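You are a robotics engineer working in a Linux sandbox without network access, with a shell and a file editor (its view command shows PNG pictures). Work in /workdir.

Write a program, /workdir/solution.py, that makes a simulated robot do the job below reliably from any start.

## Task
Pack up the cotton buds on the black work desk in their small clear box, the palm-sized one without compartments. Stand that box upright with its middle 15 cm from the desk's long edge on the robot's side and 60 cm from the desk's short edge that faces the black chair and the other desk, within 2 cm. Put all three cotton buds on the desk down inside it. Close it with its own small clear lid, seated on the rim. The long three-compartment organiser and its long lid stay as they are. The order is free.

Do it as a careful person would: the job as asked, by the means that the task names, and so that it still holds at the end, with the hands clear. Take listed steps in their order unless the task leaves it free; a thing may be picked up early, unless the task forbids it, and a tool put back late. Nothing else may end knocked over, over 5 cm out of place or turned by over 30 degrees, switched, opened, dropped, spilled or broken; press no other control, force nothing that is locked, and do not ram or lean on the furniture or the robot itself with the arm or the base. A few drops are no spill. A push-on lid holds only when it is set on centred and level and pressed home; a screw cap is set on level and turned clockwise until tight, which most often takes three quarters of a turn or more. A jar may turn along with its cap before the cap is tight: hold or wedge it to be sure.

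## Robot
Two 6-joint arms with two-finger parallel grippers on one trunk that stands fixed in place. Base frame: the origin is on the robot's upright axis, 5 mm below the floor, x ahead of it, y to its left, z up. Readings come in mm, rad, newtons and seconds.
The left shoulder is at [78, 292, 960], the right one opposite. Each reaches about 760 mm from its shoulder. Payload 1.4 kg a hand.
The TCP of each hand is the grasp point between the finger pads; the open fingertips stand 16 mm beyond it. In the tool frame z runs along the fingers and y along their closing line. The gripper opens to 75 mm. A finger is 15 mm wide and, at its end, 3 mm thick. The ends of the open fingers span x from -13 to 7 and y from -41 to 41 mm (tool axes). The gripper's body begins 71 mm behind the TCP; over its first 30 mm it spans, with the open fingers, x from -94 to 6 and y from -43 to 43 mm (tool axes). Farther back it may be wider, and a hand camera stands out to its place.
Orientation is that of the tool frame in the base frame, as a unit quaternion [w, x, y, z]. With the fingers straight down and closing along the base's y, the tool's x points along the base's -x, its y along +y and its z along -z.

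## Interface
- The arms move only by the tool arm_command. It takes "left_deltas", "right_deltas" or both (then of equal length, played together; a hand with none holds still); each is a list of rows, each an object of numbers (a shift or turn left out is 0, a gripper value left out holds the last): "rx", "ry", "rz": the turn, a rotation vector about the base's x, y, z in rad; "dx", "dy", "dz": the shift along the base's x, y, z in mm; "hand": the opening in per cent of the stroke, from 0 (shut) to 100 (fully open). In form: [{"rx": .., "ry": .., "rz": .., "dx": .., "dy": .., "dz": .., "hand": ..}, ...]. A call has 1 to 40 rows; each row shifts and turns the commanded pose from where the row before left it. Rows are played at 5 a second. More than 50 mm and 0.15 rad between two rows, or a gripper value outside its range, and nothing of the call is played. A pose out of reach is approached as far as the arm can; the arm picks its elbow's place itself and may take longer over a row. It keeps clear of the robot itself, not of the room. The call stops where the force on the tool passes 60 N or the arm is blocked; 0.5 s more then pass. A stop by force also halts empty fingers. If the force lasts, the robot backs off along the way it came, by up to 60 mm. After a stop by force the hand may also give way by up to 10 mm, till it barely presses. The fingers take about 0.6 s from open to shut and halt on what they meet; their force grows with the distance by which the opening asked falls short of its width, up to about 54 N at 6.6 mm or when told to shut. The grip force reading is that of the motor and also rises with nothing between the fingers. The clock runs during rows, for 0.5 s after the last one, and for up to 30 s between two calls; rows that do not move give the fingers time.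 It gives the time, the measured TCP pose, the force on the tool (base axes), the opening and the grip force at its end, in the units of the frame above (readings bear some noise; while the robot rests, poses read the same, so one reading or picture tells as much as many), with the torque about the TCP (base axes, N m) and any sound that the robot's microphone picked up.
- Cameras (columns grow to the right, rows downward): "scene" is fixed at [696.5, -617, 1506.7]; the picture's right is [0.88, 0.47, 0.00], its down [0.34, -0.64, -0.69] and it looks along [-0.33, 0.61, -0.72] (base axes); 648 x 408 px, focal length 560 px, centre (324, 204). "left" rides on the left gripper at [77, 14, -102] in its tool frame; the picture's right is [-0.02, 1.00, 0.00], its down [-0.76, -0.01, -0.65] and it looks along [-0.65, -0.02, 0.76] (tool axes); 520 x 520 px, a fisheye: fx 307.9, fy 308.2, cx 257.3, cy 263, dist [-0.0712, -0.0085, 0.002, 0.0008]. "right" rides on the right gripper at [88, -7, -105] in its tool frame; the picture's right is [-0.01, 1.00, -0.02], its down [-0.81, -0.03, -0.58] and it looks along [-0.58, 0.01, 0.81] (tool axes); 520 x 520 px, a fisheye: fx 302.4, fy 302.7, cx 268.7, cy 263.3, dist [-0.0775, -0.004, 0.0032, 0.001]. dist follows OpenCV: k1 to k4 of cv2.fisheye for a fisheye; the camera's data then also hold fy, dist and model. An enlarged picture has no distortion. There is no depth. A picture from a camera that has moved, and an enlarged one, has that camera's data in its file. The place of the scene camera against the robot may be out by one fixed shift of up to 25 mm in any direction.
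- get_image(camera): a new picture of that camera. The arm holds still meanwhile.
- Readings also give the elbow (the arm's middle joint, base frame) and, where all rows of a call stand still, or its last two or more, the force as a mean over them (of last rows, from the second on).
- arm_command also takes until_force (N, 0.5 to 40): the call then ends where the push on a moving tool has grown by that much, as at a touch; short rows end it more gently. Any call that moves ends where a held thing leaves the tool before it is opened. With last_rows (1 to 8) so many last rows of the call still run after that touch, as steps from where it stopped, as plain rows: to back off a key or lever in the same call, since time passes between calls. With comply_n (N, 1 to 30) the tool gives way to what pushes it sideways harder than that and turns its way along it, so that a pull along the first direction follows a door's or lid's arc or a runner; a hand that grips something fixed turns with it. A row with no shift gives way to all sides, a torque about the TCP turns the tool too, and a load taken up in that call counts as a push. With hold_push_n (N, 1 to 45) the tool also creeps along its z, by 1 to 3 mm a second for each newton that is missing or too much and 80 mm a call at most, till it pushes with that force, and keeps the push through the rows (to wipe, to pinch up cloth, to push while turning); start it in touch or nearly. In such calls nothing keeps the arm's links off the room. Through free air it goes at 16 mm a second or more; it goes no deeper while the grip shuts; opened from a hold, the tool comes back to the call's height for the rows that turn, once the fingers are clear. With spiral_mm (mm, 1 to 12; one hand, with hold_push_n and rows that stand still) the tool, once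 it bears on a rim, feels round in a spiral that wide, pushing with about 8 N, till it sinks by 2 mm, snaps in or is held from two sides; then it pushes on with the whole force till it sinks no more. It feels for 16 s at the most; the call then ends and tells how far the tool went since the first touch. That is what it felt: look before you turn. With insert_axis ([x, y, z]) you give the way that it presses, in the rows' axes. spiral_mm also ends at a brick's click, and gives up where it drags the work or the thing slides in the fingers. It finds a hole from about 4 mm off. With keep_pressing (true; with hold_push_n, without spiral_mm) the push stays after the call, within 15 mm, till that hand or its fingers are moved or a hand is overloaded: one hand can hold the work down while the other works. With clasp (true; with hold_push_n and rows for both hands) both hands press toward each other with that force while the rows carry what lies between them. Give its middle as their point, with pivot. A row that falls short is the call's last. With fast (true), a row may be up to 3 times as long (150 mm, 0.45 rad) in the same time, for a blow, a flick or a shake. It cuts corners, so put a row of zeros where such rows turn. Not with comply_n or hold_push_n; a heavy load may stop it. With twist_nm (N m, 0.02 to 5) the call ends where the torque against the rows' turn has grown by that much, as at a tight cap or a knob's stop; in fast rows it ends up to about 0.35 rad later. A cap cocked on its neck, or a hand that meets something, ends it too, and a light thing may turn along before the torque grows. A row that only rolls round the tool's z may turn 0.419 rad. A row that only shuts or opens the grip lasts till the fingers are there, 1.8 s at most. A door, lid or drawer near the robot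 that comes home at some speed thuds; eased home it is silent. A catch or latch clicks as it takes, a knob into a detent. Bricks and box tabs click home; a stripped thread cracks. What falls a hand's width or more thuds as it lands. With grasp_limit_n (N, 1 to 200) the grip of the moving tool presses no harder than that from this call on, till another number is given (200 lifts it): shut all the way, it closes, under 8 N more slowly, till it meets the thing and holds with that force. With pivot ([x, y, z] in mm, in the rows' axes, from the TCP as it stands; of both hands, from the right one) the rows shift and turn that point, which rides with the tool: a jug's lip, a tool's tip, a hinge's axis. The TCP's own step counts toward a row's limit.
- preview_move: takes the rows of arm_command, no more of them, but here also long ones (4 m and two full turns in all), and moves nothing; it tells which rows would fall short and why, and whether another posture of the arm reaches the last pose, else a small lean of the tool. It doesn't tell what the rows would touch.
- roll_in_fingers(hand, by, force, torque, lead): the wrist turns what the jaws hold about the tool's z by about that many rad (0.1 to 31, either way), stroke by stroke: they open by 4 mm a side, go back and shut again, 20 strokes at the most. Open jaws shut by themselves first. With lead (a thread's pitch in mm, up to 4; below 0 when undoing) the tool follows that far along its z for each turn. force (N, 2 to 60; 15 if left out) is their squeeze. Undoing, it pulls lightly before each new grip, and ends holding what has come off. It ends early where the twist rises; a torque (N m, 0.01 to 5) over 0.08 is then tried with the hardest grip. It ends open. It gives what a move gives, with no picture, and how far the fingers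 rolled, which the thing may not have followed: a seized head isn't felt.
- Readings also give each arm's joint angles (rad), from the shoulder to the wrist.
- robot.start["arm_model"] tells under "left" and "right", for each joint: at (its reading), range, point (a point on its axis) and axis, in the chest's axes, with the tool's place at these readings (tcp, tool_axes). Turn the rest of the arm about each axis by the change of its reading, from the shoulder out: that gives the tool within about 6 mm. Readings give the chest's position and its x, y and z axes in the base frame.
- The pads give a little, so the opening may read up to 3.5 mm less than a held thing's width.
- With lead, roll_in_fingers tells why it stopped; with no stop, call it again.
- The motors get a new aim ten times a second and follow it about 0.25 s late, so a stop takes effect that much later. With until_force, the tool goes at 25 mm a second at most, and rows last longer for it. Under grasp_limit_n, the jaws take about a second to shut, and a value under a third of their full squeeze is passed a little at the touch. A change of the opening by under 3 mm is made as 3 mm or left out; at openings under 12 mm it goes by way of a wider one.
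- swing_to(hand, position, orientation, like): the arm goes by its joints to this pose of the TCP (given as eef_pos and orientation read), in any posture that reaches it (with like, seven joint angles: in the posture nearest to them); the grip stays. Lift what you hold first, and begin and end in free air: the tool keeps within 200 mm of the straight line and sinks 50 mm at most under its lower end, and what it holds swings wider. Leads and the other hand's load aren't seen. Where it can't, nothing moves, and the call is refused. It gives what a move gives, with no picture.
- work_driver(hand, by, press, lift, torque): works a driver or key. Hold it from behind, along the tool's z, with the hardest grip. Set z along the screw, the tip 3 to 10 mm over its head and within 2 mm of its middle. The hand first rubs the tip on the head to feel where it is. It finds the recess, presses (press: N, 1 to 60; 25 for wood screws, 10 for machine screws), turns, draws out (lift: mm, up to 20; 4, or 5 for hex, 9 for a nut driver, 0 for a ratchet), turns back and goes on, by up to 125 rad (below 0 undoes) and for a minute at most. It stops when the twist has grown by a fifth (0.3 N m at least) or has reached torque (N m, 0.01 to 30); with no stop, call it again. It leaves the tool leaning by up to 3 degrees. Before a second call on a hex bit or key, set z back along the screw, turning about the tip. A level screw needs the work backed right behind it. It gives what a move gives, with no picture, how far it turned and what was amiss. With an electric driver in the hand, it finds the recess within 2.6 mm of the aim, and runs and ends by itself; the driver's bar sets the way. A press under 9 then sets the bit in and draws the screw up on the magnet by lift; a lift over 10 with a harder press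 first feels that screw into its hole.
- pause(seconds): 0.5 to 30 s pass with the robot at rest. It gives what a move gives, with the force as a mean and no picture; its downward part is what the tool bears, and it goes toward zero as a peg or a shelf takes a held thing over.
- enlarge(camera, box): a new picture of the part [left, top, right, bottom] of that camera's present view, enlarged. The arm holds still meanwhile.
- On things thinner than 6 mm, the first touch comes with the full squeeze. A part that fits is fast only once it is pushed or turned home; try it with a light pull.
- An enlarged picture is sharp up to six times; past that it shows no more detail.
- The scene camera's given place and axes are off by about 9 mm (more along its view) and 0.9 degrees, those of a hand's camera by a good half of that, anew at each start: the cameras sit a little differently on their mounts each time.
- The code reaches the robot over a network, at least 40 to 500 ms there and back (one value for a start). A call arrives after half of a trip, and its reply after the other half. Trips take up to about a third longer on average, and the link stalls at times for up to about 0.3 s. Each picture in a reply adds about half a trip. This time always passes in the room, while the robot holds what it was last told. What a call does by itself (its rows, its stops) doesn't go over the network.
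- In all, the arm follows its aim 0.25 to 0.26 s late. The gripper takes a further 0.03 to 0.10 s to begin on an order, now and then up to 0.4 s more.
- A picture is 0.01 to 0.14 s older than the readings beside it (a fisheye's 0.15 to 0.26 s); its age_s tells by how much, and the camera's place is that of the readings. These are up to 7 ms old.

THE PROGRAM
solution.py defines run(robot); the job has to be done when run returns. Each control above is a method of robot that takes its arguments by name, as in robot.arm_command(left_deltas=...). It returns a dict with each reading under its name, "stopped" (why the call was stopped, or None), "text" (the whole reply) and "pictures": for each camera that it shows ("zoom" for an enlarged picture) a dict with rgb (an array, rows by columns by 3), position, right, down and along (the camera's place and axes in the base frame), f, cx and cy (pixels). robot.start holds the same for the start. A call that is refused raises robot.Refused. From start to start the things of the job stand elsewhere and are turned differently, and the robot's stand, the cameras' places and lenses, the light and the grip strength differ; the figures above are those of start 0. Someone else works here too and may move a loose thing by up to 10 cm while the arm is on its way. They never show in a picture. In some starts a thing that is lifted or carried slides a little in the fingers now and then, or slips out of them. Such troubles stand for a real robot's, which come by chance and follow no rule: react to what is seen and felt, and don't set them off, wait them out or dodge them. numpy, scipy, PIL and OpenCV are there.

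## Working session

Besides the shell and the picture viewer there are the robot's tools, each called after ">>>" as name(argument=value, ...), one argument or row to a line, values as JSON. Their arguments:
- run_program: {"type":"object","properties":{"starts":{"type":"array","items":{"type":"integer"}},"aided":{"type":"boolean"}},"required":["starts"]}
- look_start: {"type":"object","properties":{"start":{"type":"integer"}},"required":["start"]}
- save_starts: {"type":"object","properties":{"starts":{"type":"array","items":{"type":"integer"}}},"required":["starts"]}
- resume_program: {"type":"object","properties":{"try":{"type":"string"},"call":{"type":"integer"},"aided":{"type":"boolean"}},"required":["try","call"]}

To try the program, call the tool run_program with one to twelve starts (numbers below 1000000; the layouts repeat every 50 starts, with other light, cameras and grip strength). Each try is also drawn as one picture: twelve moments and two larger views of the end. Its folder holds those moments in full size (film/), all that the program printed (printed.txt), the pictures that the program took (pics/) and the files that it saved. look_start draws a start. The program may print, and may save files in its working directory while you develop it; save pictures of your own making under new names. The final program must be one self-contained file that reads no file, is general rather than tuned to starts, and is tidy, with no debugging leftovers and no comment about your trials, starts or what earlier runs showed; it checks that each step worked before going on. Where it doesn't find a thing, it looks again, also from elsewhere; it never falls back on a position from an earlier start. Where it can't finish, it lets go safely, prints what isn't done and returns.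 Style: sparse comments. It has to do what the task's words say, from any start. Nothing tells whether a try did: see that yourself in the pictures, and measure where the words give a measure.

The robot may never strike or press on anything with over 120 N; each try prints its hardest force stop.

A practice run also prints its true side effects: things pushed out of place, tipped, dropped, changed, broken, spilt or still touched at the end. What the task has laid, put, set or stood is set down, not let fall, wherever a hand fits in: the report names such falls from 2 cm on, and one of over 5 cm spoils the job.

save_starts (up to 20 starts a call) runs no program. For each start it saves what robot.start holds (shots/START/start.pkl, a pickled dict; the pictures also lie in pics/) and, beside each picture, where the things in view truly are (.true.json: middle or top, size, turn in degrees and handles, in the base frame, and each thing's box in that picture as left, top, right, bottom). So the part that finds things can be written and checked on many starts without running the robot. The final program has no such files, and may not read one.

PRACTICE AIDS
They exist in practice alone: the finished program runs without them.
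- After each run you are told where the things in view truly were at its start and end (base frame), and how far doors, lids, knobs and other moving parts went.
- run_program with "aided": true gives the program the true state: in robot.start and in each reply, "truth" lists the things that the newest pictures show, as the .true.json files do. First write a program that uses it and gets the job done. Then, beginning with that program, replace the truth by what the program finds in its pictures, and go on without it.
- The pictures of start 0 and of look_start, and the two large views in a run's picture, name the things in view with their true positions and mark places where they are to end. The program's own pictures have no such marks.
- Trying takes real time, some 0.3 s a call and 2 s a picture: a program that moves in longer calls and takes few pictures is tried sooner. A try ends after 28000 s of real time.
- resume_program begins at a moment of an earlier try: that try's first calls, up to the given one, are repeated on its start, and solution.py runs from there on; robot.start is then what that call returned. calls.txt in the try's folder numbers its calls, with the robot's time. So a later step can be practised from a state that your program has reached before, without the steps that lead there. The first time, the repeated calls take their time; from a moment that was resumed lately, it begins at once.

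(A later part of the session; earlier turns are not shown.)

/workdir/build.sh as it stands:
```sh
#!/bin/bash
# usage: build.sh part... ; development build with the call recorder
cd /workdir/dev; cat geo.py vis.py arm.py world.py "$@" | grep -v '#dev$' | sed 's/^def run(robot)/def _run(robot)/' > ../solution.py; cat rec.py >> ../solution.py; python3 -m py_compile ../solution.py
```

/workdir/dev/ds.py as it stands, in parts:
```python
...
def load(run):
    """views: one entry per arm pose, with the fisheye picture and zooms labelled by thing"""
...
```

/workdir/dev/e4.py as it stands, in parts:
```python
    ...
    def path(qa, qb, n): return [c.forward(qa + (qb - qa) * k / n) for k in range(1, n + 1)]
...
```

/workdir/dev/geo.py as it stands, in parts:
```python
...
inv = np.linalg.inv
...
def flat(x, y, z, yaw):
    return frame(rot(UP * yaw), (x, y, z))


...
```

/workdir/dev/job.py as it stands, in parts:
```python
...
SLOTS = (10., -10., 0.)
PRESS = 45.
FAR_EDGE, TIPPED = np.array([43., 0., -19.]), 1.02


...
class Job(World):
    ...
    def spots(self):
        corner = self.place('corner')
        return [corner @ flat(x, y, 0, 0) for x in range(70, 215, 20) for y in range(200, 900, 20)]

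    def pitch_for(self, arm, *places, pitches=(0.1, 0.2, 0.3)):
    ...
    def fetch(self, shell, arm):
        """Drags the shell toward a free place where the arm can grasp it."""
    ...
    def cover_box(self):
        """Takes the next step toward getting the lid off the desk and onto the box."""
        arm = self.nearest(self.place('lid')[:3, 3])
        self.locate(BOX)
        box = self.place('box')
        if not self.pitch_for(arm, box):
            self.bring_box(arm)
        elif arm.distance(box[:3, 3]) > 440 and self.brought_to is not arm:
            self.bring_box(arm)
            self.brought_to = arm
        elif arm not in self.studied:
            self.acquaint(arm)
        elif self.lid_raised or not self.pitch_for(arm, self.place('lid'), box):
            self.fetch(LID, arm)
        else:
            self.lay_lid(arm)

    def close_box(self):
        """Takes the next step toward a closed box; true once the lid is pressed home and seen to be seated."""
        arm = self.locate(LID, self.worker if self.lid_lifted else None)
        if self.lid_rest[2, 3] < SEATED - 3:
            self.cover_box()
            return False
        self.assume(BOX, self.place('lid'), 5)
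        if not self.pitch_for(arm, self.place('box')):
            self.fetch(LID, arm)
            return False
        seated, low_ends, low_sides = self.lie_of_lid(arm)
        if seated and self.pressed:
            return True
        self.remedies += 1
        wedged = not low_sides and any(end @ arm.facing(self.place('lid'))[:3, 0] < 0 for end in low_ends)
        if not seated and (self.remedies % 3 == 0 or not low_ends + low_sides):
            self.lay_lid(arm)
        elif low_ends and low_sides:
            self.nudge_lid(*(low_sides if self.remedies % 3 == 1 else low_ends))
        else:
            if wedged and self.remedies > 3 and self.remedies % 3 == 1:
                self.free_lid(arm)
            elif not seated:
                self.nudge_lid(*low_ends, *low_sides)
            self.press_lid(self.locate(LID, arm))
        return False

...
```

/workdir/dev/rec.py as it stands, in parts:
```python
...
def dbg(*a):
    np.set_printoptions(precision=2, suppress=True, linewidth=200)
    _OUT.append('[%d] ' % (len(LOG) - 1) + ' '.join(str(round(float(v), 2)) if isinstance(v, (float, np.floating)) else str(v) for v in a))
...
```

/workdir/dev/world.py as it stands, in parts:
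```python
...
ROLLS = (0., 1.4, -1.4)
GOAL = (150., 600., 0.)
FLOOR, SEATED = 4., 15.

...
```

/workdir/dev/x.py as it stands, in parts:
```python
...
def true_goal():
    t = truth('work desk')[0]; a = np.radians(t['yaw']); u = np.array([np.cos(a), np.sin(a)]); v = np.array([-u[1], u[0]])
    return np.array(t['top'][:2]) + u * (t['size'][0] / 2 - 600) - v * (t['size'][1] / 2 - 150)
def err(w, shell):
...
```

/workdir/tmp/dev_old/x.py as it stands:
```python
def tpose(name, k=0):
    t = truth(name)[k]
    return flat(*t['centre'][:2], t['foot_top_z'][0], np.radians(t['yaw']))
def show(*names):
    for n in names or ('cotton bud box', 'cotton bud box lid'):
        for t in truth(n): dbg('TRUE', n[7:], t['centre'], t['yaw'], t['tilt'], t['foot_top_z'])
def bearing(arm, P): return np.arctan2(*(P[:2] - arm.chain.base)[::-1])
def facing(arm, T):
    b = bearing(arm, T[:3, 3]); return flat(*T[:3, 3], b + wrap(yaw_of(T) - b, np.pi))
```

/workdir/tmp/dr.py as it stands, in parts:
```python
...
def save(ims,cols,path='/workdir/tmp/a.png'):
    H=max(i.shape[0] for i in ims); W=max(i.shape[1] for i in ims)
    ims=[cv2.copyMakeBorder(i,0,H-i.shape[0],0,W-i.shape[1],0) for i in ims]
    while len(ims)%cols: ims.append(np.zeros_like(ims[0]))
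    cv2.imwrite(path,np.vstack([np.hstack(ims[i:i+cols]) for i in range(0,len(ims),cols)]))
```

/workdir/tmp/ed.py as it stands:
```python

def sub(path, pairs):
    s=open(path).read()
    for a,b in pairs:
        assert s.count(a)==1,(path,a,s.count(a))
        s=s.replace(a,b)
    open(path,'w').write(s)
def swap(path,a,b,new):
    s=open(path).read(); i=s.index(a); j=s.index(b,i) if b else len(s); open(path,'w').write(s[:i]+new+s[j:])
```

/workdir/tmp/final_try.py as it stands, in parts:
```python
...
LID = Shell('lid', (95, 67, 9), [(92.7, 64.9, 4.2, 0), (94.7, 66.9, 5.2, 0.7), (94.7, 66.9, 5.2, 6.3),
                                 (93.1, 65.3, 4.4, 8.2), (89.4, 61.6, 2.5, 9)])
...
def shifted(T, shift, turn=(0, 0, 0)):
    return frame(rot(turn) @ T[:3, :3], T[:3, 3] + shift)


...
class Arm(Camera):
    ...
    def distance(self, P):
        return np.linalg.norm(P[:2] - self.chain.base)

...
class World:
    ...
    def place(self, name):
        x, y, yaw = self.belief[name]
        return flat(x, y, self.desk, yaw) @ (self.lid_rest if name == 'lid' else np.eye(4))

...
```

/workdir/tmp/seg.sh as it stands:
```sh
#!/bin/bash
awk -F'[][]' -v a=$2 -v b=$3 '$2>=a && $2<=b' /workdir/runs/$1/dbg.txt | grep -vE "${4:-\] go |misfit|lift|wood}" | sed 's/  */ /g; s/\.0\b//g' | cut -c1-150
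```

>>> run_program(
  starts=[1],
  aided=true,
)

```text
start 1: the program ran to its end; ended at 66 s after 499 calls; force stops 0; side effects: none; picture: runs/060_start1/film.png
truly, at the start (base frame, mm): cotton bud box middle [401.0, -124.0, 768.0], turned -3.0 degrees; work desk top [652.0, 47.0, 758.0], turned -91.0 degrees; cotton bud middle [428.0, 196.0, 760.0], turned -139.0 degrees; cotton bud middle [357.0, -3.0, 760.0], turned 64.0 degrees; cotton bud middle [586.0, 70.0, 760.0], turned 91.0 degrees; cotton bud box lid middle [582.0, -150.0, 763.0], turned 29.0 degrees; nail sticker sheet middle [658.0, -317.0, 759.0], its own corners [[635.0, -363.0, 758.0], [696.0, -352.0, 758.0], [681.0, -271.0, 758.0], [620.0, -283.0, 758.0]], 100% lying open; practice tile middle [559.0, 397.0, 763.0], turned -18.0 degrees
truly, at the end (base frame, mm): cotton bud box middle [401.0, -124.0, 768.0], turned -3.0 degrees; work desk top [652.0, 47.0, 758.0], turned -91.0 degrees; cotton bud middle [428.0, 196.0, 760.0], turned -139.0 degrees; cotton bud middle [357.0, -3.0, 760.0], turned 64.0 degrees; cotton bud middle [586.0, 70.0, 760.0], turned 91.0 degrees; cotton bud box lid middle [582.0, -150.0, 763.0], turned 29.0 degrees; practice tile middle [559.0, 397.0, 763.0], turned -18.0 degrees; sixty second key middle [616.0, 502.0, 848.0], slid to -0.0 (shut 0.0, open 2.0); thirty second key middle [617.0, 586.0, 848.0], slid to -0.0 (shut 0.0, open 2.0); nail lamp middle [651.0, 544.0, 803.0], turned -91.0 degrees
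truly, parts that move: sixty second key slides from 0 (shut) to 2 (open) mm: -0 at the start, -0 to -0 on the way, -0 at the end; thirty second key slides from 0 (shut) to 2 (open) mm: -0 at the start, -0 to -0 on the way, -0 at the end
```

```bash
cd /workdir; cat > tmp/body.py <<'EOF'
import pickle,re,numpy as np
np.set_printoptions(precision=0,suppress=True,linewidth=200)
O=pickle.load(open('runs/060_start1/prev.pkl','rb'))
D=[];OK=[]
for name,poses,text,mount in O:
    m=re.search(r'\(row (\d+): ([^;]*); short by ([\d.]+) mm and ([\d.]+)',text)
    if not m: OK.append((name,poses[-1],mount)); continue
    k=int(m.group(1))-1; s=float(m.group(3))
    if 'body' not in m.group(2) or s>14 or k==0:
        print('odd',name,k,poses[k][:3,3],m.group(2)[:50],s); continue
    T=poses[k].copy(); T[0,3]+=s
    D.append((name,T,mount))
print(len(D),len(OK))
pickle.dump((D,OK),open('tmp/body.pkl','wb'))
import cv2
img=np.full((700,1500,3),255,np.uint8)
for name,T,mount in D:
    c=(T@mount)[:3,3]; p=T[:3,3]
    col={755:(0,0,255),790:(0,150,255),830:(0,160,0),880:(255,0,0),950:(0,0,0)}[min((755,790,830,880,950),key=lambda z:abs(z+15-p[2]))]
    cv2.circle(img,(int(p[0]),int(abs(p[1]) if p[1]*(1 if name=='left' else -1)>0 else -abs(p[1]))+150),3,col,-1)
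    cv2.circle(img,(int(c[0])+500,int(c[1]*(1 if name=='left' else -1))+150),3,col,-1)
    cv2.circle(img,(int(c[0])+1000,int(1200-c[2])),3,col,-1)
for x in range(0,1500,100): cv2.line(img,(x,0),(x,700),(200,200,200))
for y in range(50,700,100): cv2.line(img,(0,y),(1500,y),(200,200,200))
cv2.imwrite('tmp/a.png',img)
EOF
python3 tmp/body.py | tail -30
```

```text
382 115
```

View /workdir/tmp/a.png

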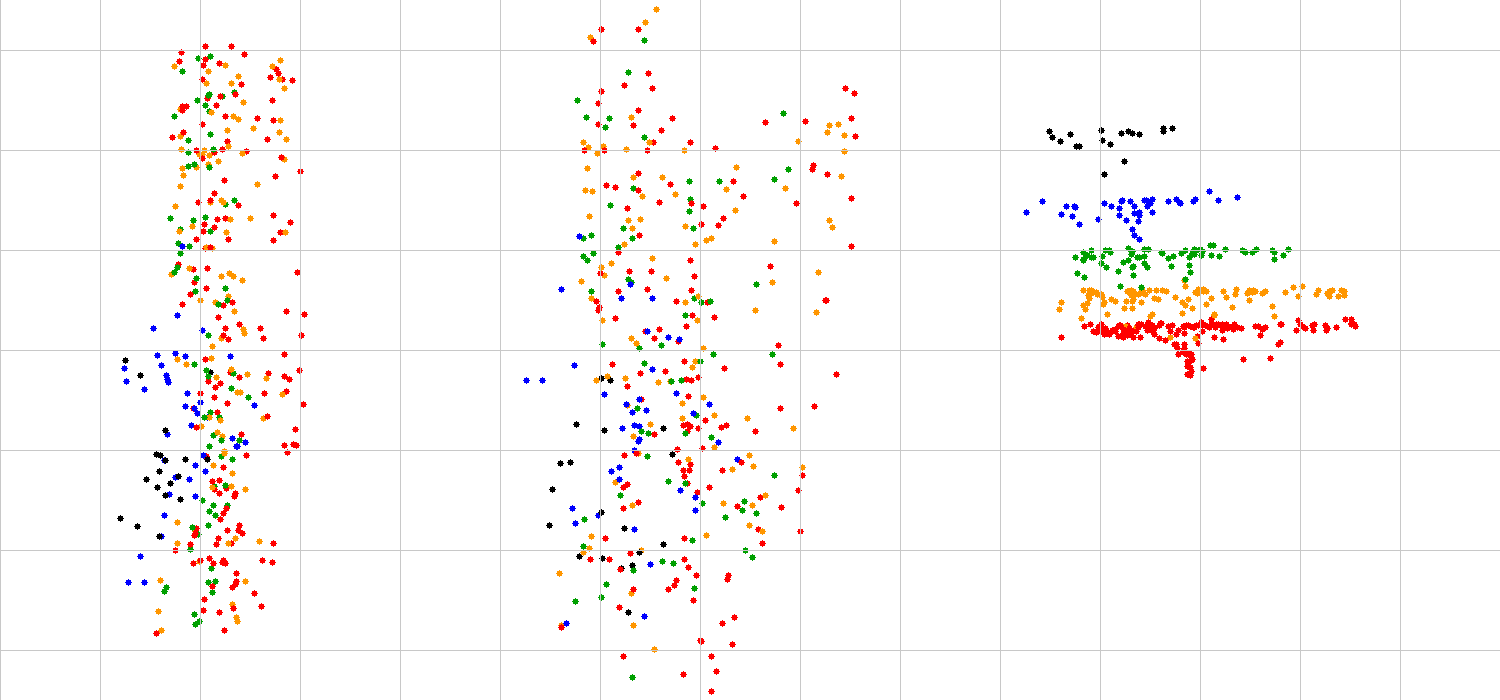

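```bash
cd /workdir; cp dev/job.py dev/job58.py; python3 - <<'EOF'
import sys; sys.path.insert(0,'tmp')
from ed import sub
sub('dev/job.py',[
("PRESS = 45.\n","PRESS = 45.\nCLEAR_OF_BODY = 395.\n"),
("""        return [corner @ flat(x, y, 0, 0) for x in range(70, 215, 20) for y in range(200, 900, 20)]
""","""        grid = [corner @ flat(x, y, 0, 0) for x in range(70, 215, 20) for y in range(200, 900, 20)]
        return [T for T in grid if T[0, 3] > CLEAR_OF_BODY + 20]

    def is_cramped(self, T):
        \"\"\"Whether a box at T is too near the robot's body or the desk's edge for its lid to be nudged.\"\"\"
        return T[0, 3] < CLEAR_OF_BODY or (inv(self.place('corner')) @ T)[0, 3] < 45
"""),
("elif arm.distance(box[:3, 3]) > 440 and self.brought_to is not arm:","elif self.is_cramped(box) or arm.distance(box[:3, 3]) > 440 and self.brought_to is not arm:"),
("""        if not seated and (self.remedies % 3 == 0 or not low_ends + low_sides):
""","""        if not seated and self.is_cramped(shifted(self.place('box'), (20, 0, 0))):
            self.fetch(LID, arm)
        elif not seated and (self.remedies % 3 == 0 or not low_ends + low_sides):
"""),
])
EOF
bash tmp/seg.sh 058_start116 140 260 '\] go |misfit|lift|wood|fit |moved|see ' | head -60
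```

```text
[145] lower 9.78
[147] TAKE lid right 0.1 0 [ 1.4 -3.53 24.99] [-5.7 -3.2 5.4]
[149] SETBACK the fingers missed the lid
[155] BRING right right [419.71 -46.3 ] [ 427.23 -169.24]
[160] TAKE box right 0.1 59.8 [ 1.41 -0.62 18.02] [2.3 2.1 5.1]
[165] TRUE bud box [431, -171, 769] 4 0 [759, 779]
[165] TRUE bud box lid [563, -71, 764] 94 0 [759, 768]
[171] DRAG right 0.2 1.4 [575.65 -74.77] [479.59 -51.65]
[175] miss [-26.72 -3.15 -0. ] [ 1.2 -1. 5.2]
[176] miss [-2.02 -4.35 -0. ] [4.7 2.4 3.9]
[177] miss [ 1.58 -1.65 -0. ] [4.7 3.3 5.2]
[179] TRUE bud box [431, -171, 769] 4 0 [759, 779]
[179] TRUE bud box lid [478, -46, 764] 95 0 [759, 768]
[188] TAKE lid right 0.1 66.7 [ 0.44 -2.18 18.07] [-6.4 -4.2 2.1]
[192] HELD 0.66 [ 0.27 -2.02 -0.61 0.38 -0.26 0.02]
[194] ON [-5.02 -3.25 19.2 0.25 -0.02 -0.11] [-1.2 0.4 2.4]
[197] REL FREE box [431, -171] 4 lid [-6. -4. 14.] 0 tilt 6 [14. 35.] belief [-3. -0.]
[199] pushed right 0.1 6.86
[202] REL NUDGE box [428, -141] 3 lid [-10. 7. 14.] 7 tilt 6 [14. 34.] belief [2. 1.]
[208] rival 0.78
[210] LIE 10.6 19.29 [-3.61 4.5 56.7 ]
[213] pushed right 0.1 2.78
[216] REL NUDGE box [431, -165] 11 lid [-20. -19. 13.] -18 tilt 7 [13. 34.] belief [11. 7.]
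[224] LIE 9.83 17.71 [-3.16 -4.65 56.75]
[226] pushed right 0.1 5.34
[229] REL NUDGE box [446, -166] 8 lid [ -1. -26. 13.] -17 tilt 11 [12. 34.] belief [4. 3.]
[237] LIE 5.52 18.72 [-1.64 -0.85 56.93]
[242] TAKE lid right 0.1 66.7 [-1.55 -2.27 13.55] [-2.8 -1.1 0.8]
[246] HELD 0.37 [-0.57 -0.59 -1.1 0.05 1.86 -0.36]
[247] STOP stopped in row 8 (right hand): the held thing left the tool; the commanded pose is now the measured one
[247] SETBACK stopped in row 8 (right hand): the held thing left the tool; the commanded pose is now the measured one
[260] LIE 10.01 21.52 [-3.32 -3.63 56.79]
```

```bash
cd /workdir; python3 dev/final.py; python3 -m py_compile solution.py; wc -l solution.py
```

```text
1489 solution.py
```

>>> run_program(
  starts=[151,159,165],
)

```text
start 151: the program ran to its end; ended at 753 s after 288 calls; force stops 0; side effects: none; picture: runs/061_start151/film.png
truly, at the start (base frame, mm): cotton bud box middle [401.0, -124.0, 768.0], turned -3.0 degrees; work desk top [652.0, 47.0, 758.0], turned -91.0 degrees; cotton bud middle [428.0, 196.0, 760.0], turned -139.0 degrees; cotton bud middle [357.0, -3.0, 760.0], turned 64.0 degrees; cotton bud middle [586.0, 70.0, 760.0], turned 91.0 degrees; cotton bud box lid middle [582.0, -150.0, 763.0], turned 29.0 degrees; practice tile middle [559.0, 397.0, 763.0], turned -18.0 degrees; nail sticker sheet middle [658.0, -317.0, 759.0], its own corners [[635.0, -363.0, 758.0], [696.0, -352.0, 758.0], [681.0, -271.0, 758.0], [620.0, -283.0, 758.0]], 100% lying open
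truly, at the end (base frame, mm): cotton bud box middle [447.0, 36.0, 768.0], turned -52.0 degrees; work desk top [652.0, 47.0, 758.0], turned -91.0 degrees; cotton bud middle [438.0, 24.0, 764.0], turned 130.0 degrees; cotton bud middle [456.0, 38.0, 764.0], turned -50.0 degrees; cotton bud middle [449.0, 32.0, 764.0], turned 129.0 degrees; cotton bud box lid middle [447.0, 36.0, 778.0], turned -51.0 degrees; practice tile middle [559.0, 397.0, 763.0], turned -18.0 degrees; sixty second key middle [616.0, 502.0, 848.0], slid to -0.0 (shut 0.0, open 2.0); thirty second key middle [617.0, 586.0, 848.0], slid to -0.0 (shut 0.0, open 2.0); nail lamp middle [651.0, 544.0, 803.0], turned -91.0 degrees
truly, parts that move: sixty second key slides from 0 (shut) to 2 (open) mm: -0 at the start, -0 to -0 on the way, -0 at the end; thirty second key slides from 0 (shut) to 2 (open) mm: -0 at the start, -0 to -0 on the way, -0 at the end

start 159: the program ran to its end; ended at 683 s after 257 calls; force stops 0; side effects: none; picture: runs/061_start159/film.png
truly, at the start (base frame, mm): cotton bud box middle [376.0, -143.0, 758.0], turned -1.0 degrees; work desk top [652.0, 134.0, 748.0], turned -86.0 degrees; cotton bud middle [318.0, 172.0, 750.0], turned -79.0 degrees; cotton bud middle [338.0, 47.0, 750.0], turned 167.0 degrees; cotton bud middle [386.0, 288.0, 750.0], turned -74.0 degrees; cotton bud box lid middle [616.0, -107.0, 752.0], turned 23.0 degrees; practice tile middle [610.0, 432.0, 753.0], turned 49.0 degrees; sixty second key middle [582.0, 585.0, 838.0], slid to -0.0 (shut 0.0, open 2.0)
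truly, at the end (base frame, mm): cotton bud box middle [446.0, 113.0, 758.0], turned 0.0 degrees; work desk top [652.0, 134.0, 748.0], turned -86.0 degrees; cotton bud middle [441.0, 97.0, 754.0], turned 2.0 degrees; cotton bud middle [441.0, 121.0, 754.0], turned -180.0 degrees; cotton bud middle [442.0, 111.0, 754.0], turned 0.0 degrees; cotton bud box lid middle [446.0, 113.0, 767.0], turned 0.0 degrees; sixty second key middle [582.0, 585.0, 838.0], slid to -0.0 (shut 0.0, open 2.0); thirty second key middle [576.0, 669.0, 838.0], slid to -0.0 (shut 0.0, open 2.0); practice tile middle [610.0, 432.0, 753.0], turned 49.0 degrees; nail lamp middle [613.0, 629.0, 793.0], turned -86.0 degrees
truly, parts that move: sixty second key slides from 0 (shut) to 2 (open) mm: -0 at the start, -0 to -0 on the way, -0 at the end; thirty second key slides from 0 (shut) to 2 (open) mm: -0 at the start, -0 to -0 on the way, -0 at the end

start 165: the program ran to its end; ended at 654 s after 246 calls; force stops 0; side effects: none; picture: runs/061_start165/film.png
truly, at the start (base frame, mm): cotton bud box middle [457.0, -186.0, 753.0], turned 7.0 degrees; work desk top [646.0, 149.0, 743.0], turned -86.0 degrees; cotton bud middle [426.0, 228.0, 745.0], turned -56.0 degrees; cotton bud middle [307.0, 52.0, 745.0], turned 101.0 degrees; cotton bud middle [634.0, 253.0, 745.0], turned 102.0 degrees; cotton bud box lid middle [533.0, 9.0, 748.0], turned 26.0 degrees; practice tile middle [574.0, 449.0, 748.0], turned 21.0 degrees; pink bead pouch middle [731.0, 78.0, 746.0]
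truly, at the end (base frame, mm): cotton bud box middle [446.0, 124.0, 753.0], turned 8.0 degrees; work desk top [646.0, 149.0, 743.0], turned -86.0 degrees; cotton bud middle [446.0, 114.0, 749.0], turned 7.0 degrees; cotton bud middle [441.0, 138.0, 749.0], turned 7.0 degrees; cotton bud middle [443.0, 125.0, 749.0], turned -173.0 degrees; cotton bud box lid middle [446.0, 124.0, 763.0], turned 8.0 degrees; sixty second key middle [574.0, 599.0, 833.0], slid to -0.0 (shut 0.0, open 2.0); practice tile middle [574.0, 449.0, 748.0], turned 21.0 degrees; thirty second key middle [568.0, 683.0, 833.0], slid to -0.0 (shut 0.0, open 2.0); nail lamp middle [605.0, 644.0, 788.0], turned -86.0 degrees
truly, parts that move: sixty second key slides from 0 (shut) to 2 (open) mm: -0 at the start, -0 to -0 on the way, -0 at the end; thirty second key slides from 0 (shut) to 2 (open) mm: -0 at the start, -0 to -0 on the way, -0 at the end
```

View /workdir/runs/061_start151/film.png

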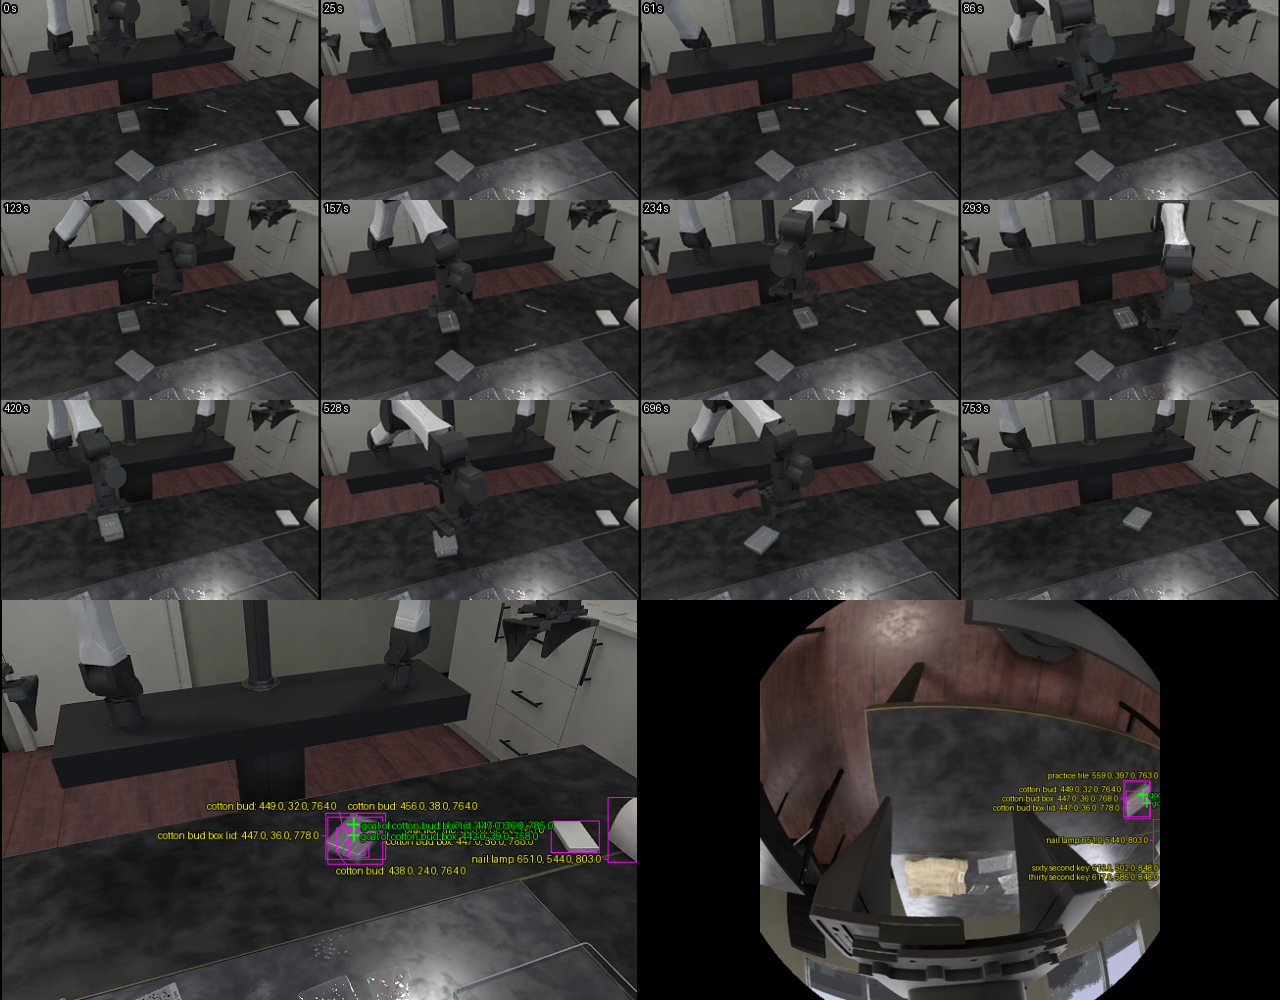

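```bash
cd /workdir; cp solution.py dev/tidy61.py; ./build.sh x.py job.py
```

```text
(no output)
```

```bash
cd /workdir; ls runs/061_start151 runs/061_start151/film; python3 - <<'EOF'
from PIL import Image
ims=[Image.open(f'runs/061_start{s}/film.png').crop((280,770,640,880)).resize((1440,440),Image.LANCZOS) for s in (151,159,165)]
o=Image.new('RGB',(1440,1320))
for i,m in enumerate(ims): o.paste(m,(0,440*i))
o.save('tmp/a.png')
EOF
```

```text
runs/061_start151:
calls.txt
film
film.png
pics
printed.txt
solution.py

runs/061_start151/film:
00_0s.png
01_25s.png
02_61s.png
03_86s.png
04_123s.png
05_157s.png
06_234s.png
07_293s.png
08_420s.png
09_528s.png
10_696s.png
11_753s.png
```

View /workdir/tmp/a.png

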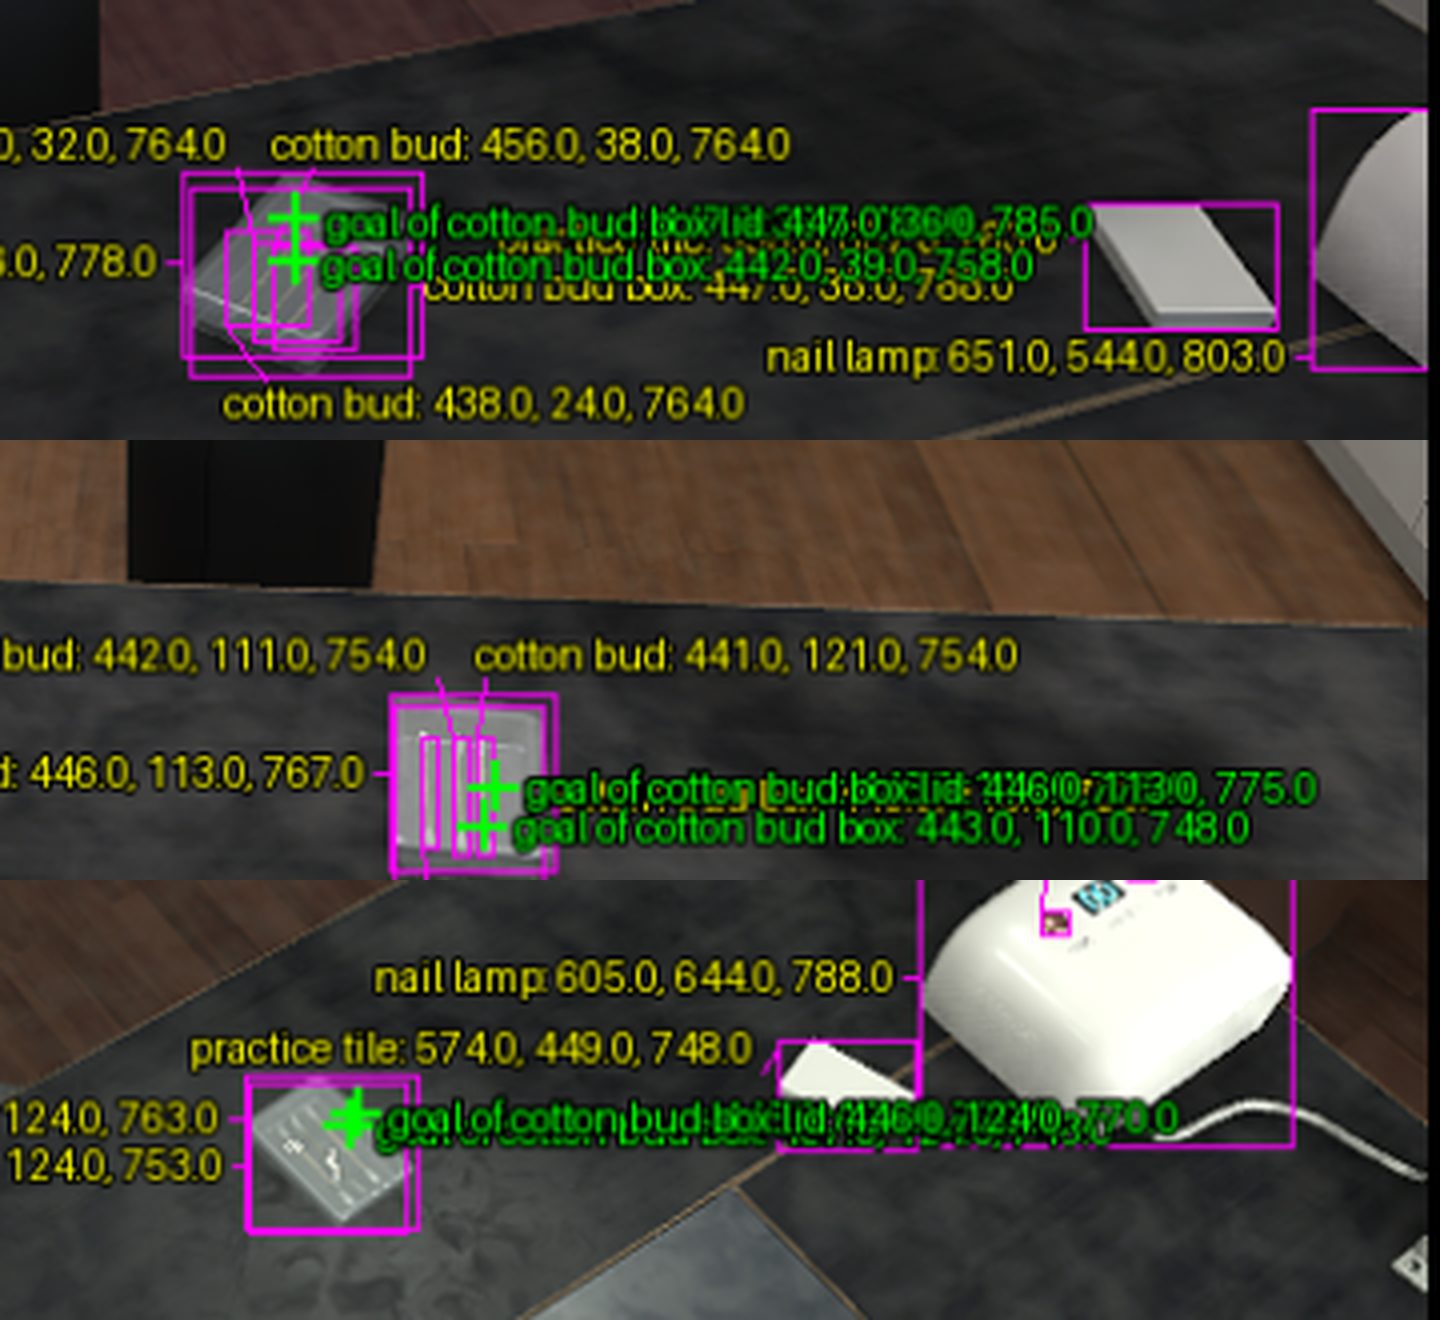

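```bash
cd /workdir; python3 - <<'EOF'
import glob,re,numpy as np
E=[];V=[]
for d in sorted(glob.glob('runs/04[6-9]_*')+glob.glob('runs/05*')):
    try: t=open(d+'/dbg.txt').read(); p=open(d+'/printed.txt').read()
    except: continue
    g=re.findall(r'GOAL \[.*?\] \[(.*?)\]',t); v=re.findall(r'VERDICT goal \[(.*?)\]',p)
    if g and v: E.append([float(x) for x in g[-1].split()]); V.append([float(x) for x in v[-1].split()])
E=np.array(E);V=np.array(V)
print(len(E),E.mean(0),E.std(0),E.min(0),E.max(0)); print(V.mean(0),V.std(0),V.min(0),V.max(0))
EOF
```

```text
33 [-1.55909091 -4.18060606] [2.38435095 2.2286345 ] [ -5.78 -11.31] [ 4.98 -0.73]
[ 0.18181818 -3.87878788] [2.80102303 3.09209722] [ -6. -10.] [8. 3.]
```

```bash
cd /workdir; python3 - <<'EOF'
import sys; sys.path.insert(0,'tmp')
from ed import sub
sub('dev/world.py',[("GOAL = (150., 600., 0.)\n","TRIM = 3.  # The long edge's wood-coloured trim looks like the floor.\nGOAL = (150. - TRIM, 600., 0.)\n")])
sub('dev/x.py',[("t['size'][0] / 2 - 600","t['size'][0] / 2 - 596.5"),("t['size'][1] / 2 - 150","t['size'][1] / 2 - 146")])
EOF
./build.sh x.py job.py
```

```text
(no output)
```

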